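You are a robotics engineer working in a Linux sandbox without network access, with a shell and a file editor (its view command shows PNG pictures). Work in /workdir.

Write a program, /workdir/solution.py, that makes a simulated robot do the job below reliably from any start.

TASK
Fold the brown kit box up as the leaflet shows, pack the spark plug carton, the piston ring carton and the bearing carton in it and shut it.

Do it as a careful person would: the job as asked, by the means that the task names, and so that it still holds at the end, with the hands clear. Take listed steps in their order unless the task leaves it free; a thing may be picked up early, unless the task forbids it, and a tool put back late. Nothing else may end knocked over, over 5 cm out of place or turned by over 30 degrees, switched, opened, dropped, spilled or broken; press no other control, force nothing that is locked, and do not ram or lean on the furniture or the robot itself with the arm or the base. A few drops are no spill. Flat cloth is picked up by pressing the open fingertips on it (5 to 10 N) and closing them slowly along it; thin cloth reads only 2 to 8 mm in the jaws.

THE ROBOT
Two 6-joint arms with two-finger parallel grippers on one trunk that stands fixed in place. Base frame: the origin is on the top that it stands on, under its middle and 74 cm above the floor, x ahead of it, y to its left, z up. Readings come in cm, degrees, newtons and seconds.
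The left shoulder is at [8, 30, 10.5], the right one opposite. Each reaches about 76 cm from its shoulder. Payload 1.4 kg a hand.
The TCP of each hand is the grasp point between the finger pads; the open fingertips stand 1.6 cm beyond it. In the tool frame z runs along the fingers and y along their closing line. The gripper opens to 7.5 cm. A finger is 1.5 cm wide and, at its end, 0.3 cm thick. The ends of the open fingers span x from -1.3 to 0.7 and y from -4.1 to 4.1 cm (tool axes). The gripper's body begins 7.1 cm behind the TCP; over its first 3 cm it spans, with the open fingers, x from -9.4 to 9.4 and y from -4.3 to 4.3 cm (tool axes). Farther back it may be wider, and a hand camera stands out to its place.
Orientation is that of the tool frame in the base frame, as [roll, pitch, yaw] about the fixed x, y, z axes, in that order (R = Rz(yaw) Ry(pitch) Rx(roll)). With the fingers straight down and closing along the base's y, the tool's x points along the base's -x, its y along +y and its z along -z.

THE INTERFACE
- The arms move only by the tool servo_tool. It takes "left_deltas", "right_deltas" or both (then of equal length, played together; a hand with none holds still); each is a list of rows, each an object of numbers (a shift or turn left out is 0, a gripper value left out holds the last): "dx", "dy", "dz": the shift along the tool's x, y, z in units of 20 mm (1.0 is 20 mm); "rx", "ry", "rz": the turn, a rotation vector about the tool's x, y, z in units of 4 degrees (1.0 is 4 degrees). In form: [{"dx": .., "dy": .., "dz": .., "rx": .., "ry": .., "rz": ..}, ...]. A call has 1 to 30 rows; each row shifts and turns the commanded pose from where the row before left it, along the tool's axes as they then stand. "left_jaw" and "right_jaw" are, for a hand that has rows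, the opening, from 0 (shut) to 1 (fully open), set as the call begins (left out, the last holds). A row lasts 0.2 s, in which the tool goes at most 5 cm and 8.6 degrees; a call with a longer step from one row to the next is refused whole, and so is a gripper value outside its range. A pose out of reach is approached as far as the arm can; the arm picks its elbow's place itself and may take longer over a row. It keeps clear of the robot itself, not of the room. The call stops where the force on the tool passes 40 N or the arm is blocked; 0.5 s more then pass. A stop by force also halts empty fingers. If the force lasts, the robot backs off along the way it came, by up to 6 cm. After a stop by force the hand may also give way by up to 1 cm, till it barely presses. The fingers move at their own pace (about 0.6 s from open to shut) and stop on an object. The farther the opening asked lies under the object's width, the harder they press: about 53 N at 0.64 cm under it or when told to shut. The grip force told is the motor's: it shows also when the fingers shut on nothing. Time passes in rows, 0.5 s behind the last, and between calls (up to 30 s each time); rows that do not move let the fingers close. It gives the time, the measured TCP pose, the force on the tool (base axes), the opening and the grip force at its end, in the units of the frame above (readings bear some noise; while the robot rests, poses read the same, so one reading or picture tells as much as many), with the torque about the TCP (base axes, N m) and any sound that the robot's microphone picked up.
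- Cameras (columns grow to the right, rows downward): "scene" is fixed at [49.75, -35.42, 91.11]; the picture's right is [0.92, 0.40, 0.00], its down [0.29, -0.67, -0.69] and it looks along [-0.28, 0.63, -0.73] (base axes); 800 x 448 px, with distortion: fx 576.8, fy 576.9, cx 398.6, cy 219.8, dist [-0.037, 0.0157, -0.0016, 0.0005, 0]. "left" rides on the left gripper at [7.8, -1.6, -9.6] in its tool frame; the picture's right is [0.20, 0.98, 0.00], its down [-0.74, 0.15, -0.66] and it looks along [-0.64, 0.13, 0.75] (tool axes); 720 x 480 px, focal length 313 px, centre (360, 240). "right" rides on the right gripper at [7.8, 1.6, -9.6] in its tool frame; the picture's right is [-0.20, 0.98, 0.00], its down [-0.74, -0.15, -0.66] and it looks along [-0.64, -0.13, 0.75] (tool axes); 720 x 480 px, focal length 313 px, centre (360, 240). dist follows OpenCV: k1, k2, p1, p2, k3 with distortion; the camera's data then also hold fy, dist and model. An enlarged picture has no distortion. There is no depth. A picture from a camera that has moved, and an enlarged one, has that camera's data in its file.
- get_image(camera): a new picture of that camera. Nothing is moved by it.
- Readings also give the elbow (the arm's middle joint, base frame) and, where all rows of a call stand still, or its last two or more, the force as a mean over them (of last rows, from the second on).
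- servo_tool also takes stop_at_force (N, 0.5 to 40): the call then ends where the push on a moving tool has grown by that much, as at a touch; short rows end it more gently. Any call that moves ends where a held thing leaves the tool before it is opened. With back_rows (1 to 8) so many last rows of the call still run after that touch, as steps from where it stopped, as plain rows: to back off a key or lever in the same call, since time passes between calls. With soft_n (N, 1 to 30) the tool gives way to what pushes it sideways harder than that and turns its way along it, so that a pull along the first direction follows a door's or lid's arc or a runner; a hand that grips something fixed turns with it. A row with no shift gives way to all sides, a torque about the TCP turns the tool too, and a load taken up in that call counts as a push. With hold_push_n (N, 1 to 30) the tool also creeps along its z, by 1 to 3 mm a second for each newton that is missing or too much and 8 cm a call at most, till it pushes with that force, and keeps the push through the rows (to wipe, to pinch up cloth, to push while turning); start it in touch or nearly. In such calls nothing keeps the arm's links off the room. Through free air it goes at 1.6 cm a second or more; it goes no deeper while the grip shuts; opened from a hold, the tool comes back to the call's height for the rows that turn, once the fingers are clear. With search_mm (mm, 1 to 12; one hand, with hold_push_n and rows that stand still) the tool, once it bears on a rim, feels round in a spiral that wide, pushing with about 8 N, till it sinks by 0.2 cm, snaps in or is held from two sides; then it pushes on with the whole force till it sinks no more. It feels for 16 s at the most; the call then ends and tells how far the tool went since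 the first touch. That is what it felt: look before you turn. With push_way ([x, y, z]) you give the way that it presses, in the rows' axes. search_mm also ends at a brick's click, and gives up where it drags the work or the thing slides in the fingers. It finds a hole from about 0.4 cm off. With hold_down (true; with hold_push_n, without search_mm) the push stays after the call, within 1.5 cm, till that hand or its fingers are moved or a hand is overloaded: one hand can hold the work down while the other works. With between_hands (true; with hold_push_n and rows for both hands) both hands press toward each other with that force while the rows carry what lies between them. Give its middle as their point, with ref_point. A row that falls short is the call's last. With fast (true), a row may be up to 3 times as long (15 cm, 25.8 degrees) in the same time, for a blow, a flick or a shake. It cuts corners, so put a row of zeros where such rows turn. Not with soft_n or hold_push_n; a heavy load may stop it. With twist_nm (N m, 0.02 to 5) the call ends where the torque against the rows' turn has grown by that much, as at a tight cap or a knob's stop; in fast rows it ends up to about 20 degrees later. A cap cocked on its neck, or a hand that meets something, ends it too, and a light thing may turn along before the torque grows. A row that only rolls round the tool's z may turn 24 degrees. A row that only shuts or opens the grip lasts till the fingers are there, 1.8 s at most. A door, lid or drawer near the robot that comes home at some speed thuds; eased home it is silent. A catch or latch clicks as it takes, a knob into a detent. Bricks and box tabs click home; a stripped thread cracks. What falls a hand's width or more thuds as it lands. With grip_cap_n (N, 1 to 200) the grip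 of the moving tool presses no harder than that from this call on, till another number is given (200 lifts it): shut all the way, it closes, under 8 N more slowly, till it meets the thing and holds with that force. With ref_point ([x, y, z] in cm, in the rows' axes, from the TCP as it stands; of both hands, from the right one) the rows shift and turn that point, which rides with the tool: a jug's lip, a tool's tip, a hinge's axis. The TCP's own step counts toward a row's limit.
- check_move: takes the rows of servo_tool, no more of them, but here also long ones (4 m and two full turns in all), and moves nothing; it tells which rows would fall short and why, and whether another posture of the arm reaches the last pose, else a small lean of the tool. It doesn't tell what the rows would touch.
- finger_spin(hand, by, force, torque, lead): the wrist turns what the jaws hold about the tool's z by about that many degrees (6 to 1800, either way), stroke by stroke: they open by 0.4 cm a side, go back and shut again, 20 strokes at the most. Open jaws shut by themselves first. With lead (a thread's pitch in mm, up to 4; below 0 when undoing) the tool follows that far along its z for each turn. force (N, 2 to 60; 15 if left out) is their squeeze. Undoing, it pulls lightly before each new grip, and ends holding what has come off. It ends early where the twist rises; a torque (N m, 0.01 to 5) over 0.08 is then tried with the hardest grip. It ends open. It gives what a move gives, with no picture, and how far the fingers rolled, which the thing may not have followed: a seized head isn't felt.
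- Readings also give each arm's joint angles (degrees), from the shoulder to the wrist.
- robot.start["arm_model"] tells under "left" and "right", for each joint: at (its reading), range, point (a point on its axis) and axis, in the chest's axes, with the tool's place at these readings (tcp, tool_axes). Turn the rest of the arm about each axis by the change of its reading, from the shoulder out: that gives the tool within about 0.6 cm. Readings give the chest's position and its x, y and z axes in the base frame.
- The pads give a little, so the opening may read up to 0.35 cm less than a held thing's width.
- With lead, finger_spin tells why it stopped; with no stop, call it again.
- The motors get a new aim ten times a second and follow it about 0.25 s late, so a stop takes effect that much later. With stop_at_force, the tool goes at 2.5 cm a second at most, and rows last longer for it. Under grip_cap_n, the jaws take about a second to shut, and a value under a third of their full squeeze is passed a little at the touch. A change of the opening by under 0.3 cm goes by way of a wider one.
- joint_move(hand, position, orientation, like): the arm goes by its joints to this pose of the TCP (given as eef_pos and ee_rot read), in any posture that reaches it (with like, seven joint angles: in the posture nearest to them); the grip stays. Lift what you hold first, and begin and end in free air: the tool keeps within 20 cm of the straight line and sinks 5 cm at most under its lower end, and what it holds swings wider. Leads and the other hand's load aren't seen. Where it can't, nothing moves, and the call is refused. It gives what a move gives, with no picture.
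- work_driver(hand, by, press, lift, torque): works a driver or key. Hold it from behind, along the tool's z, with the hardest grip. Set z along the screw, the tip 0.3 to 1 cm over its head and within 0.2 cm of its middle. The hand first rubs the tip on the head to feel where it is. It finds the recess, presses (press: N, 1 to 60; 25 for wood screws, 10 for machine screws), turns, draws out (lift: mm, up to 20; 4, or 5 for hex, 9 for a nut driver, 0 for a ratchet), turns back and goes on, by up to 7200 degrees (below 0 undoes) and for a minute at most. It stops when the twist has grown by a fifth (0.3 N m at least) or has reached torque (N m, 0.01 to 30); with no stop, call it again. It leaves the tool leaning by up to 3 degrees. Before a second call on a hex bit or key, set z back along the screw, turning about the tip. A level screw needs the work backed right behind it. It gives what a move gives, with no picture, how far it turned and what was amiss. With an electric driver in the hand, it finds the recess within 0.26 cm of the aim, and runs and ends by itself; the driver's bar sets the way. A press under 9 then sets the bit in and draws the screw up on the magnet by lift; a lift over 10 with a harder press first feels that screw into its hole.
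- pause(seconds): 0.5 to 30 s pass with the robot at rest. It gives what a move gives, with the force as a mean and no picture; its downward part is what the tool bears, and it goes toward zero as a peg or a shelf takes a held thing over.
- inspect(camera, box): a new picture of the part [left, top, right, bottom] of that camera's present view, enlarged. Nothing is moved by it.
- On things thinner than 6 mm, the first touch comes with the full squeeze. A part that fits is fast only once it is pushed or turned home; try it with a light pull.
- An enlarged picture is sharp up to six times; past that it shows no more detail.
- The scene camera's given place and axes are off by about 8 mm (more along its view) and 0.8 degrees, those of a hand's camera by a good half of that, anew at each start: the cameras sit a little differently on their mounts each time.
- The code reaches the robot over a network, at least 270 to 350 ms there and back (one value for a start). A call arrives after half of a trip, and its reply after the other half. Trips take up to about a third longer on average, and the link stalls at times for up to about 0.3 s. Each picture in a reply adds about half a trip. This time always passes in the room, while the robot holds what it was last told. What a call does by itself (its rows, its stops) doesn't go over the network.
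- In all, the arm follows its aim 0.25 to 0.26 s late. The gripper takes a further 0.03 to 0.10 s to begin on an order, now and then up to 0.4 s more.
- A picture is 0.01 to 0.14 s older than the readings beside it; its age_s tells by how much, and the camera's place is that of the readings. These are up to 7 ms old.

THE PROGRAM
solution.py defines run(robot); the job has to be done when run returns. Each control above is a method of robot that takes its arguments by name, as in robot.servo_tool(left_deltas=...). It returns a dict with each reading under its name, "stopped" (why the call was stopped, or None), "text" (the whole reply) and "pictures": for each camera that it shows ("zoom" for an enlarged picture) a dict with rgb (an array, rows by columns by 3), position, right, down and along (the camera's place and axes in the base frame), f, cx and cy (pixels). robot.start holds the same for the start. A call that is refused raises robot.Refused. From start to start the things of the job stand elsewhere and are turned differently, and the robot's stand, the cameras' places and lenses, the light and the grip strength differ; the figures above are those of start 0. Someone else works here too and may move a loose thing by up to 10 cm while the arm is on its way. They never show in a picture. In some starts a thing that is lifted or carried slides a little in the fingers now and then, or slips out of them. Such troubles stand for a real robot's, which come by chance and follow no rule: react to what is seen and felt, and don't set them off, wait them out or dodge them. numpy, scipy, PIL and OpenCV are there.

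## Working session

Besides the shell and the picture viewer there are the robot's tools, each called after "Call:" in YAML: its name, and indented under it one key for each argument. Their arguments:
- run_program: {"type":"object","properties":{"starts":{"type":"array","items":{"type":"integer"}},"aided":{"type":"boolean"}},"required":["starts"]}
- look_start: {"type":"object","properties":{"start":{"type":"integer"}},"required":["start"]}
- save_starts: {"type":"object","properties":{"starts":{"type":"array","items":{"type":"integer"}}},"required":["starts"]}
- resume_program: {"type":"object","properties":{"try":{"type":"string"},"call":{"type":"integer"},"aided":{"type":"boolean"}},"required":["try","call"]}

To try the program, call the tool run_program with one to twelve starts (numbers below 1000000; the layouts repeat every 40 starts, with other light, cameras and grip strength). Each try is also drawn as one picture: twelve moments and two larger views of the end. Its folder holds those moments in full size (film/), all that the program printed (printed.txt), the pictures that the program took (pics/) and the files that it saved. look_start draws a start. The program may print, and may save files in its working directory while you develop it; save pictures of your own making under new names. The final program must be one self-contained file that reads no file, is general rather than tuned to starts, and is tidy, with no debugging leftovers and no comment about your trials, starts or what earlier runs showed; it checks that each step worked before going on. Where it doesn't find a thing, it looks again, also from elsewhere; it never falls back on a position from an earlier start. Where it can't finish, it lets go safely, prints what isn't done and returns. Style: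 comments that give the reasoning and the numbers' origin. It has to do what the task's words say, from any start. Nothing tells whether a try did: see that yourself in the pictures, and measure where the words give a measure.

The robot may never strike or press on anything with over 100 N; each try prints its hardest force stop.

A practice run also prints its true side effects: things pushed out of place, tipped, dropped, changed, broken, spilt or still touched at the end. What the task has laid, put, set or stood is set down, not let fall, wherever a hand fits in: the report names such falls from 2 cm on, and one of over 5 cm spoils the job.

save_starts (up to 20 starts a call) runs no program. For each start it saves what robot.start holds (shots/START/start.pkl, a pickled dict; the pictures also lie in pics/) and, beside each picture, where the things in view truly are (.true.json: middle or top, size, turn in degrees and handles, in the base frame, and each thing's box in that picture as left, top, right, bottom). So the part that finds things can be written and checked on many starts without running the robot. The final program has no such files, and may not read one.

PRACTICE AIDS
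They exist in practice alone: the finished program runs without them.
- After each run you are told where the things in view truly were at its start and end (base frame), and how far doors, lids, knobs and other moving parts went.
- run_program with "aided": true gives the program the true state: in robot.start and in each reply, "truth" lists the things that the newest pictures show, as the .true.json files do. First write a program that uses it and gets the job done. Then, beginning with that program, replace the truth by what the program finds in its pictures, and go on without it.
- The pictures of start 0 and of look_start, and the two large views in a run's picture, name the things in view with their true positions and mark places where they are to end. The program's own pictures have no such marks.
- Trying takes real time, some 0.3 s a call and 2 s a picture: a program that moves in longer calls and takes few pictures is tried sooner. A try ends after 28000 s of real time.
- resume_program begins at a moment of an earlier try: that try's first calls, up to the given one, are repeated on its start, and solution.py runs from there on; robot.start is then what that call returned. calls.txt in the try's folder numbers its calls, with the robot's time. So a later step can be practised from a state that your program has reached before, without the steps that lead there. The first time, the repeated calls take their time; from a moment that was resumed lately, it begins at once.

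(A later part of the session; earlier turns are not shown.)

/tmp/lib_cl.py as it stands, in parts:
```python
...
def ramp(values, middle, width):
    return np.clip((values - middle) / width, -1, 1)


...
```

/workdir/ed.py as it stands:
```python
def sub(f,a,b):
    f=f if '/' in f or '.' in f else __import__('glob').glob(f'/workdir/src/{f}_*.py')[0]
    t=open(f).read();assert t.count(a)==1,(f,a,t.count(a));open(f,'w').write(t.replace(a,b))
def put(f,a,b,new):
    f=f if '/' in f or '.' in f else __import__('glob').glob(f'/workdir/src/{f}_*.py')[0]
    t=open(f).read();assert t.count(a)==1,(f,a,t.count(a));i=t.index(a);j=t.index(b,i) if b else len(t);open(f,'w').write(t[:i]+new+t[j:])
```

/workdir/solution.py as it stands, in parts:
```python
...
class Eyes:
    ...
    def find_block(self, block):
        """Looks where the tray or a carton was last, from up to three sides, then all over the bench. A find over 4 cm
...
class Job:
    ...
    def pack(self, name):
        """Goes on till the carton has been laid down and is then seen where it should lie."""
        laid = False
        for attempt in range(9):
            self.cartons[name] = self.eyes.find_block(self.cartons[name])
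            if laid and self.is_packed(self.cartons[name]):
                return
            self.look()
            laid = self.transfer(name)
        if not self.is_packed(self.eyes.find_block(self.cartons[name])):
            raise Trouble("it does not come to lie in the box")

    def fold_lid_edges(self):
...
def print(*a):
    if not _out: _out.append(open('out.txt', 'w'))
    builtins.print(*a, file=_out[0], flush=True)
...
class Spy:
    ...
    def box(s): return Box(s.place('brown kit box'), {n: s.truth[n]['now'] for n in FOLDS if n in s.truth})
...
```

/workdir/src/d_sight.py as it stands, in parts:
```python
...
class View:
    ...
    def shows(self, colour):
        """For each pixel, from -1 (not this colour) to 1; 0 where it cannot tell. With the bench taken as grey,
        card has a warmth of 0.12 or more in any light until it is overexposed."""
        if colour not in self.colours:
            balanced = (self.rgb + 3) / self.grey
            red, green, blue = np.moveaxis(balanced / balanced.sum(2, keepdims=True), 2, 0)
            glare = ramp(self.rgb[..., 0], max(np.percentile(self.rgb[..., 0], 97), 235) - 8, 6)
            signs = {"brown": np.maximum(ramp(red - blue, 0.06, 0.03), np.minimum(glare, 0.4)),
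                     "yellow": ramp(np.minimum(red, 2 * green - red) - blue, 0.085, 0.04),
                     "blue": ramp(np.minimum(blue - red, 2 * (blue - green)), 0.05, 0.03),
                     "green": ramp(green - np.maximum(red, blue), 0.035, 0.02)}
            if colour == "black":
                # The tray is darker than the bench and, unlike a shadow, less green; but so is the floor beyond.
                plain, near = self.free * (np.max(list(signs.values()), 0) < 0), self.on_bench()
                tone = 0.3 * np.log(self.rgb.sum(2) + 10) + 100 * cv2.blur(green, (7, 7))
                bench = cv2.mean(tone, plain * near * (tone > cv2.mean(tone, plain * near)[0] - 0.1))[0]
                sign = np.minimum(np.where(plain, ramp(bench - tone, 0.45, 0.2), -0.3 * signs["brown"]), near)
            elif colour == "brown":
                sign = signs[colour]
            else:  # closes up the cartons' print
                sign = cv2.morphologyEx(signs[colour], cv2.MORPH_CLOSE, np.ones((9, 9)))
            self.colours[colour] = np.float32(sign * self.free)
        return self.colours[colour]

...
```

```bash
cd /workdir && cat src/e_fold.py
```

```text
# ---------------------------------------------------------------- hand movements at the box

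DOWN = np.diag([-1.0, 1, -1])
# An aim is a pose of the TCP and the force to push with there, at a point of the tool.
# A script is a list of steps: each sets the opening and the grip, goes through its
# aims at step cm a row, rests for still rows, and settles if it is exact.
Aim = namedtuple("Aim", "pose force point")
Step = namedtuple("Step", "hand aims jaw grip step still exact", defaults=(None, None, 2.0, 0, False))


class Hold:
    """A hand in a frame: fingers down, closing along its x, the camera toward one end of its y (flip),
    tipped toward -y by tilt. A lean is toward +x."""

    def __init__(self, frame, flip, tilt=0):
        self.frame, self.flip, self.tilt = frame, flip, tilt

    def at(self, x, y, z, lean=0, finger=0, push=(0, 0, 0)):
        """Puts the point of the tips' line that lies finger cm from its middle at (x, y, z)."""
        axes = rot(Y, lean) @ rot(X, self.tilt) @ rot(Z, -90 * self.flip) @ DOWN
        # The tips are 1.2 cm wide, and a tipped hand leads with a corner.
        point = vec(-0.6 * self.flip * np.sign(self.tilt), finger * self.flip, TIP)
        return Aim(self.frame @ pose(axes, vec(x, y, z) - axes @ point), self.frame[:3, :3] @ push, point)

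    def along(self, angle, radius, y=0, **rest):
        """The fingers along a panel that is folded by angle, their tips radius from its crease."""
        return self.at(radius * cos(angle), y, radius * sin(angle), 90 - angle, **rest)


def postures(aims, frames, hand):
    """Joint aims (frames, aims, 6) for aims that are given in each of these frames."""
    poses, forces, points = map(np.array, zip(*aims))
    frames = np.array(frames)
    q = joints(frames[:, None] @ poses, hand)
    loaded = forces.any(1)
    if loaded.any():
        forces = np.einsum("fij,aj->fai", frames[:, :3, :3], forces[loaded])
        q[:, loaded] += give(q[:, loaded].reshape(-1, 6), hand, forces.reshape(-1, 3),
                             np.tile(points[loaded], (len(frames), 1))).reshape(len(frames), -1, 6)
    return q


def script_room(script, frames, card=np.zeros((0, 3))):
    """The least room that the arms have in a list of steps, for each frame it could be played in.
    A hand that pushes is checked both where it is and where it is aimed."""
    frames, room = np.array(frames), np.full(len(frames), 9.0)
    held = {hand: np.tile(joints(parked(hand), hand), (2, len(frames), 1)) for hand in HANDS}
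    for hand, aims, *_ in script:
        aims = aims[:-1:3] + aims[-1:]
        for loaded in (0, 1):
            fit = room > 0
            if not aims or not fit.any():
                continue
            q = postures([aim._replace(force=aim.force * loaded) for aim in aims], frames[fit], hand)
            held[hand][loaded, fit], q = q[:, -1], q.reshape(-1, 6)
            other = held[OTHER[hand]][loaded, fit].repeat(len(aims), 0)
            gaps = np.minimum(own_room(q, hand, loaded), arms_gap({hand: q, OTHER[hand]: other}))
            if loaded:
                # The robot takes itself for blocked when it trails its aim by 15 cm.
                places = frames[fit, None, :3] @ vec(*(aim.pose[:, 3:] for aim in aims))
                trail = np.linalg.norm(link_frames(q, hand)[:, 6, :, 3] - places.reshape(-1, 3), axis=1)
                gaps = np.minimum(gaps, 15 - trail)
            else:
                # Card gives way, and the balls are some 5 mm too large: a touch counts as just enough room.
                points = (card @ frames[fit, :3, :3].transpose(0, 2, 1) + frames[fit, None, :3, 3]).repeat(len(aims), 0)
                gaps = np.minimum(gaps, 1.8 + 1.5 * wrist_gap(q, hand, points))
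            room[fit] = np.minimum(room[fit], gaps.reshape(fit.sum(), -1).min(1))
    return room


def moved(aim, by, force=None):
    return Aim(by @ aim.pose, by[:3, :3] @ aim.force if force is None else force, aim.point)


def chain(*parts):
    """Where a run of panels ends in a crease's frame; each is given by its length and its angle to the bench."""
    return sum(length * vec(cos(angle), 0, sin(angle)) for length, angle in parts)


def pinch_up(box, hand, flip, tilt, y, name):
    """Lifts a flat panel to about 22 degrees. One fingertip pins the card 1.5 cm inside the crease, the other
    comes along the bench to the panel's cut edge and takes it up as the hand tips inward about the first.
    The hand presses hard only once the tips have slid, since a hard pressed tip that slides jolts the arm.
    They slide under a grip of three times their friction, and hold under one too light for the inner tip to slip."""
    hold, x, press = Hold(box.crease(name), flip, tilt), -1.5, 28
    width = WIDTHS[name] * cos(box.angles[name]) - x - 0.2

    def pressed(opening, force, outer_share):
        aim = hold.at(x, y, 0.05, 3, -opening / 2, -force * Z)
        return aim._replace(point=vec(0, (outer_share - 0.5) * opening * flip, TIP))

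    return [Step(hand, [hold.at(x, y, 3.5, 3, -OPEN / 2)], jaw=OPEN),
            Step(hand, [hold.at(x, y, 0.2, 3, -OPEN / 2), pressed(OPEN, 17, 0.35)], step=1, still=1),
            Step(hand, [pressed(width, 17, 0.35)], jaw=width - 0.35, grip=20, still=5),
            Step(hand, [pressed(width, press, 0.3)], step=1),
            Step(hand, [], jaw=0, grip=15, still=2),
            Step(hand, [hold.at(x, y, 0.05, -lean, -width / 2, -press * Z) for lean in range(0, 41, 8)], step=1),
            Step(hand, [hold.at(x, y, 0.2, -30, -OPEN / 2)], jaw=OPEN, still=1),
            Step(hand, [hold.at(x, y, 4, -15, -OPEN / 2)])]


def scoop(box, hand, flip, tilt, y, name):
    """Takes hold of a panel that is only just lifted. The outer finger goes deep under its edge,
    clear of the bench, and wedges it up as the jaws shut."""
    hold, opening, lean = Hold(CREASES[name], flip, tilt), 3.0, 36
    edge, _, high = apply(np.linalg.inv(CREASES[name]) @ box.panels[name] @ CREASES[name], WIDTHS[name] * X)
    depth = min(2.8, high / cos(lean))
    x, z = edge - depth * sin(lean) - 0.5, high - depth * cos(lean) - 0.1

    def at(x, z):
        return hold.at(x, y, max(z, 0.4), lean, opening / 2)

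    return [Step(hand, [at(edge + 1.2, max(4, high + 1))], jaw=opening),
            Step(hand, [at(edge + 1.2, z)], step=1.5, exact=True),
            Step(hand, [at(x, z)], step=0.6),
            Step(hand, [hold.at(x - 0.5, y, z + 0.5, lean)], jaw=0, grip=35, step=0.4, still=3)]


def grip_wall(box, hand, flip, tilt, y, name):
    """Takes a standing panel from above, the fingertips 2.3 cm from its crease."""
    hold, angle = Hold(box.crease(name), flip, tilt), box.angles[name]
    return [Step(hand, [hold.along(angle, WIDTHS[name] + 2.5, y)], jaw=3.5),
            Step(hand, [hold.along(angle + 3, 2.3, y)]),
            Step(hand, [], jaw=0, grip=45, still=3)]


def crease_over(box, hand, flip, tilt, y, name, top):
    """Folds a panel over to top and holds it there for 5 s, while the crease sets; it then springs back by a third
    and 17 degrees. Past upright the hand also bears down, or the crease would lift the box instead of bending."""
    hold, angle, width = Hold(box.crease(name), flip, tilt), box.angles[name], WIDTHS[name]
    taking, rest = (scoop if angle < 45 else grip_wall)(box, hand, flip, tilt, y, name), 0.68 * top - 17
    return taking + [
        Step(hand, [hold.along(a, 2.3, y, push=vec(1, 0, min(0, 80 - a) / 12))
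                    for a in np.linspace(max(54, angle), top, 10)], still=24),
        Step(hand, [hold.along(a, 2.5, y) for a in np.linspace(top, rest + 20, 5)]),
        Step(hand, [hold.along(rest + 8, 3, y)], jaw=4, still=1),
        Step(hand, [hold.along(rest + 2, width + 2.5, y)])]


def set_wall(box, hand, flip, tilt, y, name, angle):
    """Leads a panel that is creased already to a slightly different angle."""
    hold = Hold(box.crease(name), flip, tilt)
    return grip_wall(box, hand, flip, tilt, y, name) + [
        Step(hand, [hold.along(angle, 2.3, y, push=-3 * Z)], still=2),
        Step(hand, [hold.along(angle, 2.3, y)], jaw=3.5, still=1),
        Step(hand, [hold.along(angle, 8, y)])]


def pin(hand, y, flip, heading, lean, level=0):
    """Three steps: over a point of the box's middle line, down on it with 21 N, and up again. The hand leans
    toward a heading, away from the other. Its fingers widen to one side, so their tips stand to the other."""
    hold = Hold(planar(0, y, heading), flip)
    over, touch, press = (hold.at(0, 1.6 * flip, level + z, lean, push=-force * Z)
                          for z, force in ((8, 0), (0.6, 0), (0.3, 21)))
    return [Step(hand, [over], jaw=0.5, step=3),
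            Step(hand, [touch, press], step=1.5),
            Step(hand, [touch, over], step=3)]


def wipe_ear(box, hand, flip, lean, name, top):
    """While the other hand pins the box down, one fingertip sweeps an ear round its upright crease, 4.2 cm out on its
    6 cm. The tip goes low, but rises with the ear, which swings upward as its side leans out."""
    s, e = np.sign(PANELS[name][1])
    side = box.angles[PANELS[name][0]]
    hold, radius, opening = Hold(np.eye(4), e, -42 * e), 4.2, 4.5

    def at(angle, z=0, force=0):
        x = HALF_WIDTH - radius * sin(angle) + (0.3 + 3 * cos(side)) * max(cos(angle), 0)
        z += np.interp(angle, (-5, 50, 110), (1.1, 1.9, 1.4)) + radius * cos(side) * max(sin(angle), 0)
        return hold.at(s * x, e * (HALF_DEPTH + radius * cos(angle)), z, s * np.interp(angle, (50, 100), (8, 0)),
                       s * opening / 2, force * vec(-s * cos(angle), -e * sin(angle), 0))

    start = min(box.angles[name], 60) - 24
    *down, up = pin(OTHER[hand], 14 if e < 0 else -9.5, flip, -90 * e, lean)
    return down + [
        Step(hand, [at(start, 6.5)], jaw=opening),
        Step(hand, [at(start)], exact=True),
        Step(hand, [at(a, force=1 + a / 80) for a in np.linspace(start + 20, top, 10)], step=1.5, still=16),
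        Step(hand, [at(110), at(80), at(65), at(65, 6)]), up]


def lead_front(box, hand, flip, tilt):
    """Takes the inner wall and leads the front wall up by it, to 75 degrees; it then rests at about 45."""
    hold = Hold(CREASES["front wall"], flip, tilt)
    *down, up = pin(OTHER[hand], 4, -flip, 90, 42)

    def at(wall, curl, force=0, along=2.9):
        place = chain((WALL, wall), (WIDTHS["wall top"], wall + curl / 4), (along, wall + curl))
        return hold.at(*place, 90 - wall - curl, push=force * vec(-1, 0, -0.3))

    return down + scoop(box, hand, flip, tilt, 0, "inner wall") + [
        Step(hand, [at(*angles, 5) for angles in np.linspace((5, 50), (75, 25), 7)], still=12),
        Step(hand, [at(56, 25, 3), at(40, 25)]),
        Step(hand, [], jaw=3.5, still=1),
        Step(hand, [at(42, 25, along=7.5)]), up]


def crease_top(box, hand, flip, tilt, y):
    """The wall top is too narrow to fold by itself, so the jaws clamp it together with the inner wall, their tips
    at its crease. They turn to 138 degrees, pressing the front wall down; the crease then rests at about 60."""
    hold, wall = Hold(CREASES["front wall"], flip, tilt), box.angles["front wall"]
    inner = sum(box.angles[name] for name in FRONT)
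    start = max(wall + 8, inner - 17)

    def at(wall, angle, force=0, out=0):
        return hold.at(*chain((WALL + 0.05, wall), (out, inner)) + y * Y, 90 - angle, push=-force * Z)

    return [Step(hand, [at(wall, inner, out=7.5)], jaw=3.5),
            Step(hand, [at(wall, start, out=1), at(wall - 2, start)], step=1.5, exact=True),
            Step(hand, [], jaw=0, grip=200, still=3),
            Step(hand, [at(*each) for each in np.linspace((wall - 4, start + 12, 2), (8, 138, 8.6), 7)], still=18),
            Step(hand, [at(20, 136, 4), at(34, 132, 2), at(28, 98)]),
            Step(hand, [], jaw=3, still=1),
            Step(hand, [hold.at(3, y, 9.5, -10)])]


def seat_tabs(hand, hold):
    """Tabs and slots match to about 1 mm. The hardest grip squeezes the tabs a little beyond the slots,
    and a grip of 9 N lets them back over them. It also lets the fingers slide down the walls,
    and their friction takes the inner wall along."""
    def at(z, weight):
        return hold.at(0.2, 0, z, finger=0.5, push=(-4.5, 0, -weight))

    return [Step(hand, [at(1.2, 0)], jaw=0, grip=200, step=1, still=5),
            Step(hand, [at(0.5, 24)], jaw=0, grip=9, step=0.6, still=3),
            Step(hand, [at(0.5, 2)], step=1),
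            Step(hand, [hold.at(-0.3, 0, 1.2)], jaw=3, grip=40, still=2),
            Step(hand, [hold.at(-0.3, 0, 8.5)])]


def roll_front(box, hand, flip, tilt):
    """The outer fingertip raises the front wall and keeps it against the ears, while the inner one comes down behind
    the inner wall and folds it in. Walls that stand so already, with their tabs on the floor, are just taken again."""
    hold, push = Hold(CREASES["front wall"], flip, tilt), 9
    *down, up = pin(OTHER[hand], 4.3, -flip, 90, 53)

    def at(lean, opening, radius=3.6, wall=90, push=push, weight=2):
        return hold.at(*chain((radius, wall), (0.2, wall - 90)), lean, opening / 2,
                       chain((push, wall + 90), (weight, -90)))

    def before(x, z, lean=56):
        return hold.at(x, 0, z, lean, OPEN / 2)

    if box.angles["front wall"] > 80:
        steps = [Step(hand, [hold.at(-0.5, 0, 8.5)], jaw=3.4), Step(hand, [hold.at(-0.5, 0, 1.5)], step=1.5)]
    else:
        steps = [Step(hand, [before(9, 9, 20), before(11, 5)], jaw=OPEN),
                 Step(hand, [before(8, 1.5), before(5, 0.6), before(3.4, 0.6)]),
                 Step(hand, [at(56, OPEN, wall=wall, push=push * wall / 90) for wall in range(30, 91, 15)], step=1.5),
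                 Step(hand, [at(38, 5)], jaw=5, grip=40, step=1),
                 Step(hand, [at(20, 3.4)], jaw=3.4, step=1),
                 Step(hand, [at(5, 3.4, 3.1, weight=3), at(0, 3.4, 1.2, weight=10)], step=1)]
    return down + steps + seat_tabs(hand, hold) + [up]


LID = WIDTHS["lid"]
LAID, RAISED = dict(zip(BACK, (16, 0, 62))), dict(zip(BACK, (90, 58)))


def behind_lid(flip, tilt, wall, lid, along=9.5, off=0.3, force=2, inward=0):
    """Shut fingertips at the lid's outer face, along cm from its crease, with back wall and lid at these angles."""
    angle = wall + lid
    return Hold(CREASES["back wall"], flip, tilt).at(
        *chain((WALL, wall), (along, angle), (off, angle - 90)), np.clip(195 - angle, 42, 62),
        push=chain((force, angle + 90), (inward, 180)))


def before_flap(y, z, force=0):
    """Fingertips that point at the flap from the front, 45 degrees down."""
    return Hold(np.eye(4), -1, 45).at(0, y - 0.95, z - 0.74, push=force * Y)


def flap_edge(box):
    return apply(box.panels["lid flap"], (0, 29.5, 0))[1:]


def crease_back(box, hand, flip, tilt, pin_flip, lean, level):
    """Takes the flap and leads the back wall up by it, to 54 degrees, with a pull that spares the lid's own crease.
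    The wrist cannot follow so far, so the flap opens a little and is folded again afterwards. The lid is left
    at 15 degrees: low enough to pack over, high enough for a finger to get under."""
    hold, start = Hold(CREASES["back wall"], flip, tilt), [box.angles[name] for name in BACK]
    *down, up = pin(OTHER[hand], 3.6, pin_flip, -90, lean, level)

    def at(wall, lid, flap, pull=0, along=2.6):
        place = chain((WALL, wall), (LID, wall + lid), (along, wall + lid + flap))
        return hold.at(*place, 90 - wall - lid - flap, push=chain((pull, wall + 45)))

    return down + grip_wall(box, hand, flip, tilt, 0, "lid flap") + [
        Step(hand, [at(*each) for each in np.linspace((*start, 0), (54, 12, 45, 3), 7)], still=10),
        Step(hand, [at(35, 5, 70, 1), at(15, -3, 108)], still=10),
        Step(hand, [at(15, -3, 72)]),
        Step(hand, [], jaw=3.5, still=1),
        Step(hand, [at(15, 0, 62, along=7)]), up]


def raise_lid(box, hand, flip, tilt, front_tilt):
    """Shut fingertips push the lid over from behind, as near to the back wall as they can get, while the other hand
    presses on the front wall so that the box stays put. At the end that hand has let go, so a wing that misses
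    the box cannot be crushed, and waits before the flap."""
    at, other, lid = partial(behind_lid, flip, tilt), OTHER[hand], box.angles["lid"]
    on_front = partial(Hold(pose(rot(Z, 90)), flip, front_tilt).at, lean=-60)
    wall, bend = max(box.angles["back wall"], 11 - 0.7 * lid), np.clip(lid + 9, 25, 60)
    along, (y, z) = np.interp(wall + lid, (20, 60), (10.5, 5)), flap_edge(box.folded(RAISED))
    start = at(wall, lid, along, 2.4, 0)
    steps = [Step(hand, [moved(start, planar(0, 5, 0)), start], jaw=0),
             Step(hand, [at(*each) for each in np.linspace((wall, lid, along), (90, bend, min(along + 2, 9.5)), 5)]
                  + [at(91, max(bend, 42))])]
    if wall + lid < 125:
        steps = [Step(other, [on_front(-5.2, 0, 9)], jaw=0),
                 Step(other, [on_front(-5.2, 0, 6), on_front(-5.2, 0, 5.7, push=(2, 0, -14))], step=1.5, still=1),
                 *steps,
                 Step(other, [on_front(-5.2, 0, 6.2), on_front(-11, 0, 7.5)])]
    return steps + [Step(hand, [at(90, 60)], step=1, still=1), Step(other, [before_flap(y - 4, z - 1)], jaw=4)]


def lower_lid(hand, flip, tilt):
    """Lets a raised lid sink back on the fingertips, so that it does not spring."""
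    at = partial(behind_lid, flip, tilt, force=0)
    return [Step(hand, [at(angle, 30) for angle in range(90, 14, -15)] + [at(5, 20), at(5, 20, 17)])]


def tuck_flap(box, hand):
    """Bends the flap in by its edge, till that hangs behind the inner wall (y = -6, 5.5 cm high)."""
    y, z = flap_edge(box) - (0, 1)
    return [Step(hand, [before_flap(y - 4, z), before_flap(y - 1.2, z)], exact=True),
            Step(hand, [before_flap(y, z), before_flap(y / 2 - 2.4, z / 4 + 5.25, 2.5), before_flap(-4.6, 7, 4.5)],
                 step=1)]


def press_lid(box, hand, flip, tilt):
    """Presses the lid 2 degrees past level and holds it there for 3 s, so that its crease sets."""
    at = partial(behind_lid, flip, tilt)
    return [Step(hand, [at(90, 75, off=3, force=0)], jaw=0),
            Step(hand, [at(90, 92, force=8, inward=1.5)], step=1, still=14),
            Step(hand, [at(90, 90, off=1, force=0), at(90, 90, off=8, force=0)])]


def close_lid(box, hand, flip, tilt):
    """The other hand bends the flap in and keeps it so till its edge is down behind the front wall."""
    return tuck_flap(box, OTHER[hand]) + [
        Step(hand, [behind_lid(flip, tilt, 87, 85, force=7, inward=2.5)], step=1),
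        Step(OTHER[hand], [before_flap(-9, 7.5)])] + press_lid(box, hand, flip, tilt)[1:]


def shut_lid(box, hand, flip, tilt, front_tilt):
    return raise_lid(box, hand, flip, tilt, front_tilt) + close_lid(box.folded(RAISED), hand, flip, tilt)


def slide(gripping, frames):
    """Takes hold of a thing in three steps and slides it through these frames, against 1 to 2 N of friction."""
    over, onto, grip = gripping
    hand, held = onto.hand, onto.aims[-1]
    ways = headings(np.array(frames)[:, :3] @ held.pose[:, 3])
    return [step._replace(aims=[moved(aim, frames[0]) for aim in step.aims]) for step in gripping] + [
        Step(hand, [moved(held, frame, 1.5 * way) for frame, way in zip(frames, ways)], step=2.5, still=1),
        Step(hand, [moved(held, frames[-1], 0 * Z)], jaw=3, still=1),
        Step(hand, [moved(over.aims[0], frames[-1])])]


def slide_box(box, hand, flip, tilt, name, frames):
    return slide(grip_wall(box, hand, flip, tilt, 0, name), frames)


def slide_tray(hand, flip, tilt, spot, frames):
    """The rim stands only 6 mm over the tray's floor, so the inner fingertip rests on that as the jaws shut."""
    hold = Hold(planar(*spot), flip, tilt)
    return slide([Step(hand, [hold.at(0, 0, 4)], jaw=3.2),
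                  Step(hand, [hold.at(0, 0, 0.35, push=-4 * Z)], step=1.2),
                  Step(hand, [], jaw=0, grip=200, still=3)], frames)


def headings(points):
    """The way that a track runs at each of its points; it fades where the track stands still."""
    ways = np.gradient(points, axis=0)
    return ways / np.hypot(np.linalg.norm(ways, axis=1), 0.3)[:, None]


def drag(hand, flip, tilt, spot, frames):
    """Slides the flat blank through these frames under the open fingertips. They hold on it with a friction of
    about 1, and it on the bench with about 0.5. They stand abreast, so that the pull lifts neither."""
    press, ways = 14, headings(frames[:, :3] @ vec(*spot, 0, 1))
    x, y, _ = np.einsum("fij,fi->j", frames[:, :3, :3], ways)
    hold = Hold(planar(*spot, atan2(y, x) + 90), flip, tilt)
    over, touch, down = (hold.at(0, 0, z, push=-force * Z) for z, force in ((4, 0), (CARD, 0), (CARD, press)))
    return [Step(hand, [moved(over, frames[0])], jaw=OPEN),
            Step(hand, [moved(aim, frames[0]) for aim in (touch, down)]),
            Step(hand, [moved(down, frame, press * (0.5 * way - Z)) for frame, way in zip(frames, ways)],
                 step=1.5, still=2),
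            Step(hand, [moved(aim, frames[-1]) for aim in (touch, over)])]


def shove(hand, flip, frames):
    """Pushes the shut box along by its front wall; two fingertips wide apart keep it from turning."""
    hold = Hold(np.eye(4), flip, 35 - 10 * flip)
    aims = [hold.at(0, -11, 8), hold.at(0, -11, 2), hold.at(0, -8.1, 2)]
    return [Step(hand, [moved(aim, frames[0]) for aim in aims], jaw=OPEN),
            Step(hand, [moved(aims[2], frame) for frame in frames]
                 + [moved(aim, frames[-1]) for aim in aims[::-1]], step=1.5)]


def take(hand, hold, opening):
    """The fingertips go to 3 mm over the tray's floor."""
    return [Step(hand, [hold.at(0, 0, 6.5)], jaw=OPEN, exact=True),
            Step(hand, [hold.at(0, 0, 3.2)], jaw=opening, exact=True),
            Step(hand, [hold.at(0, 0, 0.7)], step=1.2, exact=True),
            Step(hand, [], jaw=0, grip=25, still=5),
            Step(hand, [hold.at(0, 0, 7.5)], step=1.5)]


def lay(hand, hold, opening):
    """The carton is eased down till the soft arm leans on it a little; only then do the jaws open."""
    return [Step(hand, [hold.at(0, 0, 7.5), hold.at(0, 0, 3.4)], exact=True),
            Step(hand, [hold.at(0, 0, 0.35)], step=0.8, still=1),
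            Step(hand, [], jaw=opening, still=2),
            Step(hand, [hold.at(0, 0, 7.5)], step=1.5)]
```

```bash
cd /workdir && python3 - <<'E'
from ed import *
sub('d','''                     "yellow": ramp(np.minimum(red, 2 * green - red) - blue, 0.085, 0.04),''','''                     "yellow": ramp(np.minimum(red, 2 * green - red) - blue, 0.05, 0.025),''')
sub('d','''            if colour == "black":
                # The tray''','''            if colour == "yellow":
                # Overexposed, it turns cream or white: about the brightest in the picture, and less red than card.
                bright = ramp(self.rgb[..., 1] / max(self.rgb[..., 1].max(), 200), 0.86, 0.04)
                signs[colour] = np.maximum(signs[colour], np.minimum(bright, ramp(green - red, -0.025, 0.01)).clip(max=0.5))
            if colour == "black":
                # The tray''')
sub('d','''                signs[colour] = np.maximum(signs[colour], np.minimum(bright, ramp(green - red, -0.025, 0.01)).clip(max=0.5))
''','''                pale = np.minimum(bright, ramp(green - red, -0.025, 0.01))
                signs[colour] = np.maximum(signs[colour], np.minimum(pale, 0.5))
''')
E
cat cv.py | head -40; ./mk ''; time python3 ct.py yellow '' 'val=.5,lev=.86,th=.05,w=.025'
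```

```text
import pickle
from tv import *
S=pickle.load(open('x/cset.pkl','rb'))+pickle.load(open('x/cset2.pkl','rb')); BY={s['tag']:s for s in S}; CART={c.colour:c for c in CARTONS.values()}
def mk(s):
    v=View.__new__(View); v.lens=Lens.__new__(Lens); vars(v.lens).update(s['lens']); v.camera=s['camera']; v.grey=s['grey']; v.colours={}
    v.free=np.unpackbits(s['free']).reshape(480,720); v.rgb=cv2.GaussianBlur(cv2.imread(s['file'])[...,::-1].astype('f4'),(0,0),.8); return v
if __name__=='__main__':
    rows=[]
    for t in sys.argv[1:]:
        s=BY[t];v=mk(s);c=s['colour'];b=CART[c].at(s['true'][c][0]);m=drawn([v.pixels(b.pieces()[0])],(480,720))
        f,_=next(locate([v],b,3,np.arange(-30,31,10),.4));f,sc=next(locate([v],f,1.5,np.arange(-12,13,1.5),.15))
        px=v.rgb[cv2.erode(m,np.ones((7,7)))>0];print(t,'grey',s['grey'].round(2),'score %.2f free %.2f'%(sc,v.free[m>0].mean()),np.percentile(px,(25,75),axis=0).round().tolist() if len(px) else '')
        im=v.rgb[...,::-1].astype('u1').copy();mp=np.dstack([127+127*v.shows(c)]*3).astype('u1')
        cv2.drawContours(mp,cv2.findContours(m,0,1)[0],-1,(0,0,255),1);cv2.putText(im,t,(5,470),0,1,(0,255,255),2);rows.append(np.hstack([im,mp]))
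    rows+=[rows[0]*0]*(len(rows)%2)
    cv2.imwrite('v/a.png',cv2.resize(np.vstack([np.hstack(rows[i:i+2]) for i in range(0,len(rows),2)]),None,fx=.5,fy=.5,interpolation=cv2.INTER_AREA))
{} n 165 score [0.6  0.67 0.87 0.9 ] low [] err [0.3  0.69 1.82] [ 0.   1.5 10.5] false [('60:63:36', 0.4, 0.93), ('65:193:756', 0.38, 0.66), ('60:79:635', 0.37, 0.91), ('58:45:27', 0.37, 0.86), ('65:189:36', 0.37, 0.94)]
{'val': 0.5, 'lev': 0.86, 'th': 0.05, 'w': 0.025} n 165 score [0.6  0.67 0.87 0.9 ] low [] err [0.3  0.69 1.82] [ 0.   1.5 10.5] false [('60:63:36', 0.4, 0.93), ('65:193:756', 0.38, 0.66), ('60:79:635', 0.37, 0.91), ('58:45:27', 0.37, 0.86), ('65:189:36', 0.37, 0.94)]
real	0m24.295s
user	0m40.268s
sys	0m4.054s
```

```bash
cd /workdir && ./olq 65:181 | grep -n -i -B12 -A8 "block" | cut -c1-220 | head -90
```

```text
1:[65:181] == 0 find the things and make call 0 clock 0; 16 search [19.1,4.1,-131]; 28 [19.3,4.2,-128.3]; 30 blue [26.8,-33.2,-270]; 32 black [26.7,-33.4,-358.5]; 36 yellow [26.7,-24.9,-358.5] d[0,0.5,1.5]; 38 blue [26.6
```

```bash
cd /workdir && ./olq 65:181 | tr ';' '\n' | grep -n -i -B8 -A8 "block" | cut -c1-260 | head -60; cat cl.py | head -30
```

```text
65- 378 > roll_front  R -1 10 3.7
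66- !388 ['row 3 R: the held thing L the tool']
67- !393 ['heard: click, click']
68- 408 [30,-1.7,-354.9] fw=93(90) wt=81(80) iw=95(99)
69- == 4 fold the lid's wings and flap call 408 clock 1058
70- 408 > pu lf L 1 0 0 3.0
71- 422 [30.5,-1.6,-354] lf=24(24)
72- 422 > pu rlw L 1 0 0 2.7
73: !431 ['row 14 L: blocked']
74- 435 [30.1,-1.9,-353.9] rlw=18(18)
75- 435 > pu rlw L 1 0 -0.5 2.9
76- 449 [29.4,-2,-353.2] rlw=31(31)
77- 449 MB [28,-8,28]
78- 459 [28.6,-8.2,-331.6]
79- 459 > co rlw L 1 -20 0 3.6
80- 475 [28.3,-8.1,-331.3] rlw=63(64)
81- 475 MB [32,-8,28]
import sys,pickle,glob,runpy,numpy as np,subprocess
def lib():
    subprocess.run(['/workdir/mk','','/dev/null','/tmp/lib_cl.py']);return runpy.run_path('/tmp/lib_cl.py')
def load(r,s):
    d=glob.glob(f'/workdir/runs/{int(r):03d}_*start{s}')[0];return d,pickle.load(open(d+'/log.pkl','rb'))
if __name__=='__main__':
    globals().update({k:v for k,v in lib().items() if not k.startswith('__') and k!='print'})
    for a in sys.argv[1:]:
        r,s,lo,hi=a.split(':')[:4];d,L=load(r,s);print(a);c0=L['call']
        for n in range(int(lo),int(hi)+1):
            e=L['log'][n-c0];p=L['log'][n-c0-1]
            if e['name']!='servo_tool': continue
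            K=L['kept'][max([k for k in L['kept'] if k<n] or [min(L['kept'])])];F=np.linalg.inv(planar(*K['box'][0]))
            for h in HANDS:
                R=e['read']
                if np.abs(np.subtract(R[h+'_eef_pos'],p['read'][h+'_eef_pos'])).max()<.02 and abs(R[h+'_opening']-p['read'][h+'_opening'])<.05 and np.linalg.norm(np.subtract(R[h+'_contact_force'],p['read'][h+'_contact_force']))<6: continue
                q=joints(pose(Rotation.from_euler('xyz',R[h+'_ee_rot'],degrees=True).as_matrix(),R[h+'_eef_pos']),h);T=F@true_pose(q,K['state'][ARM[h]],h);o=R[h+'_opening']
                print(' ',n,h[0],fm(apply(T,[(0,-o/2,TIP),(0,o/2,TIP)] if o>1 else (0,0,TIP)),2),'z',fm(T[:3,2],2),'o',o,'F',fm(F[:3,:3]@R[h+'_contact_force'],0),'T',fm(F[:3,:3]@R[h+'_ft_torque'],2),'g',round(R[h+'_grasp_force']),'q',fm(q,0))
```

```bash
cd /workdir && python3 cl.py 65:181:422:434 | cut -c1-230; sed -n '428,436p' runs/065_*start181/calls.txt | cut -c1-400; grep -n -i -B3 -A2 "block" runs/064_*start169/calls.txt | cut -c1-300; cat runs/064_*start169/printed.txt | cut -c1-300
```

```text
65:181:422:434
  423 l [[7.15,20.12,9.09],[14.63,20.07,8.69]] z [-0.05,0.01,-1] o 7.49 F [-3,1,-1] T [-0.07,0.02,0.03] g 0 q [25,24,80,76,89,-62]
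  424 l [[7.18,20.09,9.1],[14.66,20.05,8.71]] z [-0.05,0.01,-1] o 7.49 F [-2,1,-0] T [-0.04,0.01,0.03] g 0 q [25,24,80,76,89,-62]
  426 l [[7.39,19.99,3.83],[14.87,19.95,3.46]] z [-0.05,0,-1] o 7.49 F [1,-0,1] T [0.01,0.04,-0.02] g 0 q [25,26,90,64,89,-62]
  427 l [[7.29,19.96,0.27],[14.73,19.94,-0.07]] z [-0.05,0,-1] o 7.45 F [-4,1,17] T [-0.1,-0.6,-0.01] g 0 q [25,27,96,57,89,-62]
  428 l [[7.63,19.89,0.25],[13.09,19.87,-0.01]] z [-0.05,-0.01,-1] o 5.47 F [1,-0,18] T [0.1,0.58,0] g 0 q [25,26,98,56,88,-62]
  429 l [[7.55,19.84,0.04],[13.01,19.81,-0.24]] z [-0.05,-0.01,-1] o 5.47 F [-0,1,27] T [0.07,0.35,0.04] g 0 q [25,26,98,56,88,-62]
  430 l [[7.56,19.86,0.03],[12.99,19.83,-0.25]] z [-0.05,-0.01,-1] o 5.43 F [1,1,27] T [0.11,0.52,0.05] g 12 q [25,26,98,56,88,-62]
  431 l [[8.89,19.92,0.91],[11.62,19.98,3.33]] z [0.66,-0.02,-0.75] o 3.65 F [-1,0,1] T [-0,-0.13,0] g 0 q [39,0,139,4,117,-54]
  432 l [[4.86,20.11,3.78],[8.47,20.14,6.64]] z [0.62,-0.03,-0.78] o 4.6 F [-0,0,-2] T [0.02,-0.01,-0.01] g 0 q [43,-9,137,20,117,-50]
  433 l [[10.65,24.49,11.16],[14.87,22.64,11.32]] z [0.05,0.02,-1] o 4.6 F [-2,1,-1] T [0.01,-0.02,0.01] g 0 q [21,15,87,73,93,-89]
428 1106.0 s servo_tool
429 1107.5 s servo_tool
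430 1113.8 s servo_tool
431 1118.0 s servo_tool
432 1120.0 s servo_tool
433 1122.9 s servo_tool
434 1124.0 s servo_tool
435 1124.3 s get_image
436 1127.3 s servo_tool
Backing off: stopped in row 14 (left hand): the force on the tool passed its limit at 40 N (the readings are from after the stop); the commanded pose is now the measured one
Backing off: stopped in row 10 (left hand): the arm was blocked; the commanded pose is now the measured one
```

```bash
cd /workdir && grep -n -A26 "def shows" src/d_sight.py
```

```text
90:    def shows(self, colour):
91-        """For each pixel, from -1 (not this colour) to 1; 0 where it cannot tell. With the bench taken as grey,
92-        card has a warmth of 0.12 or more in any light until it is overexposed."""
93-        if colour not in self.colours:
94-            balanced = (self.rgb + 3) / self.grey
95-            red, green, blue = np.moveaxis(balanced / balanced.sum(2, keepdims=True), 2, 0)
96-            glare = ramp(self.rgb[..., 0], max(np.percentile(self.rgb[..., 0], 97), 235) - 8, 6)
97-            signs = {"brown": np.maximum(ramp(red - blue, 0.06, 0.03), np.minimum(glare, 0.4)),
98-                     "yellow": ramp(np.minimum(red, 2 * green - red) - blue, 0.05, 0.025),
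99-                     "blue": ramp(np.minimum(blue - red, 2 * (blue - green)), 0.05, 0.03),
100-                     "green": ramp(green - np.maximum(red, blue), 0.035, 0.02)}
101-            if colour == "yellow":
102-                # Overexposed, it turns cream or white: about the brightest in the picture, and less red than card.
103-                bright = ramp(self.rgb[..., 1] / max(self.rgb[..., 1].max(), 200), 0.86, 0.04)
104-                pale = np.minimum(bright, ramp(green - red, -0.025, 0.01))
105-                signs[colour] = np.maximum(signs[colour], np.minimum(pale, 0.5))
106-            if colour == "black":
107-                # The tray is darker than the bench and, unlike a shadow, less green; but so is the floor beyond.
108-                plain, near = self.free * (np.max(list(signs.values()), 0) < 0), self.on_bench()
109-                tone = 0.3 * np.log(self.rgb.sum(2) + 10) + 100 * cv2.blur(green, (7, 7))
110-                bench = cv2.mean(tone, plain * near * (tone > cv2.mean(tone, plain * near)[0] - 0.1))[0]
111-                sign = np.minimum(np.where(plain, ramp(bench - tone, 0.45, 0.2), -0.3 * signs["brown"]), near)
112-            elif colour == "brown":
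113-                sign = signs[colour]
114-            else:  # closes up the cartons' print
115-                sign = cv2.morphologyEx(signs[colour], cv2.MORPH_CLOSE, np.ones((9, 9)))
116-            self.colours[colour] = np.float32(sign * self.free)
```

```bash
cd /workdir && python3 tt.py '' | cut -c1-700; sed 's/- blue, 0.085, 0.04)/- blue, 0.05, 0.025)/' tt.py > tt3.py && python3 tt3.py '' | cut -c1-700
python3 - <<'E'
from ed import *
sub('f','''            self.cartons[name] = self.eyes.find_block(self.cartons[name])
            if laid and''','''            try:
                self.cartons[name] = self.eyes.find_block(self.cartons[name])
            except Trouble:
                if not laid:
                    raise
                # Glare can hide a carton against the card; anywhere else it would have shown.
                print(f"The {name} is not to be seen, but the jaws held it till it lay in the box.")
            if laid and''')
E
./mk final && python3 -m py_compile solution.py && awk 'length>120' solution.py | wc -l; wc -l solution.py; mkdir -p old/src18 && cp src/*.py old/src18/ && cp solution.py old/final_066.py
```

```text
{} score pct [0.33 0.41 0.49 0.59] accepted 177/204 spot 95/117 bad 9 acc.bad [('48:707', 0.54, 2.3, 0.02), ('63:612', 0.44, 5.85, 0.02), ('63:615', 0.44, 5.85, 0.02), ('70:53', 0.56, 1.71, 0.05), ('76:636', 0.44, 2.7, 0.01), ('76:693', 0.68, 2.75, 0.01), ('129:732', 0.61, 2.4, 0.01), ('129:755', 0.68, 2.5, 0.0), ('129:790', 0.71, 1.9, 0.02)] err [0.32 0.86] [1. 1.] false [0.18 0.18 0.23] drop [0.035 0.047 0.069 0.076] 129 [0.85 0.83 0.64 0.78 0.92]
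{} score pct [0.33 0.41 0.49 0.59] accepted 177/204 spot 95/117 bad 9 acc.bad [('48:707', 0.54, 2.3, 0.02), ('63:612', 0.44, 5.85, 0.02), ('63:615', 0.44, 5.85, 0.02), ('70:53', 0.56, 1.71, 0.05), ('76:636', 0.44, 2.7, 0.01), ('76:693', 0.68, 2.75, 0.01), ('129:732', 0.61, 2.4, 0.01), ('129:755', 0.68, 2.5, 0.0), ('129:790', 0.71, 1.9, 0.02)] err [0.32 0.86] [1. 1.] false [0.18 0.18 0.23] drop [0.035 0.047 0.069 0.076] 129 [0.85 0.83 0.64 0.78 0.92]
0
2046 solution.py
```

Call:
run_program:
  starts: [180,182,200,202,204,206,207,211,214,219,224,228]

```text
start 180: the program ran to its end; ended at 2008 s after 766 calls; force stops 0; side effects: none; picture: runs/068_start180/film.png
truly, at the start (base frame, cm): brown kit box middle [29.1, 12.1, 0.2], turned -149.0 degrees; spark plug carton middle [13.7, 59.5, 1.5], turned 69.0 degrees; brown kit box inside top [29.1, 11.9, 0.3], turned -149.0 degrees; piston ring carton middle [21.0, 56.7, 1.3], turned 69.0 degrees; bearing carton middle [28.8, 53.8, 1.4], turned 69.0 degrees; brown kit box left front ear middle [34.2, 26.3, 0.2], turned to -0.0 degrees (shut 90.0, open 0.0); brown kit box left side middle [39.2, 18.2, 0.2], turned to -0.0 degrees (shut 90.0, open 0.0); brown kit box front wall middle [24.1, 20.2, 0.2], turned to -0.0 degrees (shut 90.0, open 0.0); brown kit box wall top middle [22.5, 22.8, 0.2], turned to -0.0 degrees (shut 90.0, open 0.0); brown kit box lid flap middle [43.2, -11.2, 0.2], turned to 0.0 degrees (shut 90.0, open 0.0); brown kit box inner wall middle [21.0, 25.3, 0.2], turned to 0.0 degrees (shut 90.0, open 0.0); brown kit box left back ear middle [44.1, 10.1, 0.2], turned to 0.0 degrees (shut 90.0, open 0.0); brown kit box lid middle [38.7, -3.9, 0.2], turned to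 -0.0 degrees (shut 90.0, open 0.0); brown kit box back wall middle [34.0, 3.9, 0.2], turned to -0.0 degrees (shut 90.0, open 0.0); brown kit box left lid wing middle [48.0, 1.4, 0.2], turned to 0.0 degrees (shut 90.0, open 0.0); brown kit box right front ear middle [14.0, 14.0, 0.2], turned to -0.0 degrees (shut 90.0, open 0.0)
truly, at the end (base frame, cm): brown kit box middle [28.6, 6.7, 0.2], turned -165.0 degrees; spark plug carton middle [29.4, 3.2, 1.4], turned 14.0 degrees; brown kit box wall top middle [26.9, 13.1, 5.5], turned to 85.0 degrees (shut 90.0, open 0.0); brown kit box front wall middle [26.8, 13.4, 2.8], turned to 89.5 degrees (shut 90.0, open 0.0); brown kit box inner wall middle [27.0, 12.7, 2.9], turned to 94.2 degrees (shut 90.0, open 0.0); brown kit box lid flap middle [27.1, 12.3, 2.6], turned to 84.7 degrees (shut 90.0, open 0.0); brown kit box left side middle [37.4, 9.0, 2.8], turned to 91.4 degrees (shut 90.0, open 0.0); brown kit box left lid wing middle [37.0, 8.4, 3.1], turned to 92.6 degrees (shut 90.0, open 0.0); spares tray middle [21.3, 56.6, 0.5], turned 69.0 degrees; brown kit box lid middle [28.8, 6.0, 5.1], turned to 95.0 degrees (shut 90.0, open 0.0); brown kit box left back ear middle [36.2, 2.0, 2.7], turned to 91.4 degrees (shut 90.0, open 0.0); brown kit box right lid wing middle [20.5, 4.1, 3.1], turned to 97.7 degrees (shut 90.0, open 0.0); brown kit box right side middle [19.8, 4.4, 2.8], turned to 91.3 degrees (shut 90.0, open 0.0); brown kit box back wall middle [30.4, -0.1, 2.8], turned to 87.9 degrees (shut 90.0, open 0.0); brown kit box right back ear middle [24.3, -1.1, 2.7], turned to 91.3 degrees (shut 90.0, open 0.0)
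truly, parts that move: brown kit box left front ear turns from 90 (shut) to 0 (open) degrees: -0 at the start, -44.8 to 163.7 on the way, 89.6 at the end; brown kit box left side turns from 90 (shut) to 0 (open) degrees: -0 at the start, -0 to 152.6 on the way, 91.4 at the end; brown kit box front wall turns from 90 (shut) to 0 (open) degrees: -0 at the start, -0.2 to 90.6 on the way, 89.5 at the end; brown kit box wall top turns from 90 (shut) to 0 (open) degrees: -0 at the start, -0 to 97.2 on the way, 85 at the end; brown kit box lid flap turns from 90 (shut) to 0 (open) degrees: 0 at the start, 0 to 111.1 on the way, 84.7 at the end; brown kit box inner wall turns from 90 (shut) to 0 (open) degrees: 0 at the start, 0 to 110.1 on the way, 94.2 at the end; brown kit box left back ear turns from 90 (shut) to 0 (open) degrees: 0 at the start, -45.1 to 164.7 on the way, 91.4 at the end; brown kit box lid turns from 90 (shut) to 0 (open) degrees: -0 at the start, -1.1 to 95 on the way, 95 at the end

start 182: the program ran to its end; ended at 2006 s after 780 calls; force stops 0; side effects: none; picture: runs/068_start182/film.png
truly, at the start (base frame, cm): brown kit box middle [17.6, 6.2, 0.2], turned -82.0 degrees; spark plug carton middle [26.9, -24.6, 1.5], turned -12.0 degrees; brown kit box inside top [17.8, 6.3, 0.3], turned -82.0 degrees; piston ring carton middle [25.4, -32.3, 1.3], turned -12.0 degrees; bearing carton middle [23.7, -40.5, 1.4], turned -12.0 degrees; brown kit box left lid wing middle [34.8, 19.5, 0.2], turned to 0.0 degrees (shut 90.0, open 0.0); spares tray middle [25.3, -32.6, 0.5], turned -12.0 degrees; brown kit box left back ear middle [25.3, 19.3, 0.2], turned to 0.0 degrees (shut 90.0, open 0.0); red work t-shirt middle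 [56.8, 39.7, 4.4], its own corners (two of the hem, then the upper outer ends) [[66.2, 40.5, 0.4], [55.8, 37.8, 0.2], [64.9, 52.6, 1.2], [63.7, 33.8, 0.1]], the middle of its top edge [45.8, 42.9, 0.4], 12% lying open; blue work shorts middle [56.6, -40.1, 3.4], its own corners (two of the hem, then the upper outer ends) [[61.2, -41.1, 0.1], [60.3, -28.2, 0.1], [49.9, -28.3, 0.5], [47.3, -43.1, 0.2]], the middle of its top edge [54.6, -32.5, 0.1], 18% lying open; brown kit box lid flap middle [44.5, 10.2, 0.2], turned to 0.0 degrees (shut 90.0, open 0.0); brown kit box lid middle [36.0, 8.9, 0.2], turned to -0.0 degrees (shut 90.0, open 0.0); brown kit box back wall middle [27.1, 7.6, 0.2], turned to -0.0 degrees (shut 90.0, open 0.0); brown kit box left side middle [15.9, 17.9, 0.2], turned to -0.0 degrees (shut 90.0, open 0.0); brown kit box right back ear middle [28.7, -4.1, 0.2], turned to 0.0 degrees (shut 90.0, open 0.0); brown kit box right lid wing middle [37.9, -1.6, 0.2], turned to 0.0 degrees (shut 90.0, open 0.0)
truly, at the end (base frame, cm): brown kit box inside top [27.6, -3.6, 0.3], turned -13.0 degrees; spares tray middle [24.6, -32.6, 0.5], turned -14.0 degrees; red work t-shirt middle [56.8, 39.7, 4.4], its own corners (two of the hem, then the upper outer ends) [[66.2, 40.5, 0.4], [55.8, 37.8, 0.2], [64.9, 52.6, 1.2], [63.7, 33.8, 0.1]], the middle of its top edge [45.8, 42.9, 0.4], 12% lying open; blue work shorts middle [56.6, -40.1, 3.4], its own corners (two of the hem, then the upper outer ends) [[61.2, -41.1, 0.1], [60.3, -28.2, 0.1], [49.9, -28.3, 0.5], [47.3, -43.1, 0.2]], the middle of its top edge [54.6, -32.5, 0.1], 18% lying open; brown kit box wall top middle [26.1, -10.2, 5.5], turned to 88.8 degrees (shut 90.0, open 0.0); brown kit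 box front wall middle [26.0, -10.5, 2.8], turned to 89.5 degrees (shut 90.0, open 0.0); brown kit box inner wall middle [26.2, -9.8, 2.9], turned to 90.5 degrees (shut 90.0, open 0.0); brown kit box right side middle [36.5, -5.8, 2.8], turned to 89.8 degrees (shut 90.0, open 0.0); brown kit box lid middle [27.7, -3.1, 5.1], turned to 95.1 degrees (shut 90.0, open 0.0); brown kit box back wall middle [29.1, 3.1, 2.8], turned to 87.8 degrees (shut 90.0, open 0.0); brown kit box left back ear middle [23.0, 4.0, 2.7], turned to 89.6 degrees (shut 90.0, open 0.0); brown kit box left side middle [18.7, -1.8, 2.8], turned to 91.3 degrees (shut 90.0, open 0.0); brown kit box left lid wing middle [19.3, -1.4, 3.1], turned to 91.5 degrees (shut 90.0, open 0.0); box folding leaflet middle [59.1, -1.7, 13.3], turned -94.0 degrees
truly, parts that move: brown kit box left lid wing turns from 90 (shut) to 0 (open) degrees: 0 at the start, 0 to 155.9 on the way, 91.5 at the end; brown kit box left back ear turns from 90 (shut) to 0 (open) degrees: 0 at the start, -50.3 to 161.8 on the way, 89.6 at the end; brown kit box lid flap turns from 90 (shut) to 0 (open) degrees: 0 at the start, 0 to 119.7 on the way, 84.6 at the end; brown kit box lid turns from 90 (shut) to 0 (open) degrees: -0 at the start, -1.4 to 95.1 on the way, 95.1 at the end; brown kit box back wall turns from 90 (shut) to 0 (open) degrees: -0 at the start, -1.5 to 90.6 on the way, 87.8 at the end; brown kit box left side turns from 90 (shut) to 0 (open) degrees: -0 at the start, -0 to 154 on the way, 91.3 at the end; brown kit box right back ear turns from 90 (shut) to 0 (open) degrees: 0 at the start, -45.1 to 168.7 on the way, 89.6 at the end; brown kit box right lid wing turns from 90 (shut) to 0 (open) degrees: 0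 at the start, 0 to 158.6 on the way, 92.8 at the end

start 200: the program ran to its end; ended at 1987 s after 752 calls; force stops 0; side effects: none; picture: runs/068_start200/film.png
truly, at the start (base frame, cm): brown kit box middle [22.0, 22.9, 0.2], turned 112.0 degrees; spark plug carton middle [17.4, 61.5, 1.5], turned 41.0 degrees; brown kit box inside top [21.9, 22.8, 0.3], turned 112.0 degrees; piston ring carton middle [22.5, 55.7, 1.3], turned 41.0 degrees; bearing carton middle [28.1, 49.3, 1.4], turned 41.0 degrees; brown kit box inner wall middle [36.4, 28.7, 0.2], turned to -0.0 degrees (shut 90.0, open 0.0); brown kit box wall top middle [33.7, 27.6, 0.2], turned to -0.0 degrees (shut 90.0, open 0.0); brown kit box front wall middle [30.9, 26.4, 0.2], turned to -0.0 degrees (shut 90.0, open 0.0); brown kit box left front ear middle [35.2, 15.5, 0.2], turned to -0.0 degrees (shut 90.0, open 0.0); brown kit box right front ear middle [26.4, 37.4, 0.2], turned to -0.0 degrees (shut 90.0, open 0.0); brown kit box left side middle [26.4, 11.9, 0.2], turned to -0.0 degrees (shut 90.0, open 0.0); brown kit box right side middle [17.6, 33.8, 0.2], turned to -0.0 degrees (shut 90.0, open 0.0); brown kit box back wall middle [13.1, 19.3, 0.2], turned to -0.0 degrees (shut 90.0, open 0.0); brown kit box left back ear middle [17.6, 8.4, 0.2], turned to 0.0 degrees (shut 90.0, open 0.0); spares tray middle [22.8, 55.4, 0.5], turned 41.0 degrees; brown kit box right back ear middle [8.8, 30.3, 0.2], turned to 0.0 degrees (shut 90.0, open 0.0)
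truly, at the end (base frame, cm): brown kit box middle [28.4, 6.0, 0.2], turned -166.0 degrees; spark plug carton middle [29.4, 2.5, 1.4], turned 14.0 degrees; brown kit box wall top middle [26.8, 12.4, 5.5], turned to 88.9 degrees (shut 90.0, open 0.0); brown kit box front wall middle [26.7, 12.8, 2.8], turned to 89.5 degrees (shut 90.0, open 0.0); brown kit box lid flap middle [27.0, 11.6, 2.6], turned to 84.9 degrees (shut 90.0, open 0.0); spares tray middle [22.8, 55.4, 0.5], turned 41.0 degrees; brown kit box left side middle [37.2, 8.2, 2.8], turned to 91.4 degrees (shut 90.0, open 0.0); brown kit box left lid wing middle [36.9, 7.7, 3.1], turned to 92.1 degrees (shut 90.0, open 0.0); brown kit box lid middle [28.6, 5.4, 5.1], turned to 94.8 degrees (shut 90.0, open 0.0); brown kit box left back ear middle [35.9, 1.4, 2.7], turned to 94.5 degrees (shut 90.0, open 0.0); brown kit box right lid wing middle [20.1, 3.5, 3.1], turned to 91.7 degrees (shut 90.0, open 0.0); brown kit box right side middle [19.6, 3.8, 2.8], turned to 91.3 degrees (shut 90.0, open 0.0); brown kit box right back ear middle [24.0, -1.8, 2.7], turned to 90.8 degrees (shut 90.0, open 0.0); brown kit box back wall middle [30.1, -0.8, 2.8], turned to 88.2 degrees (shut 90.0, open 0.0)
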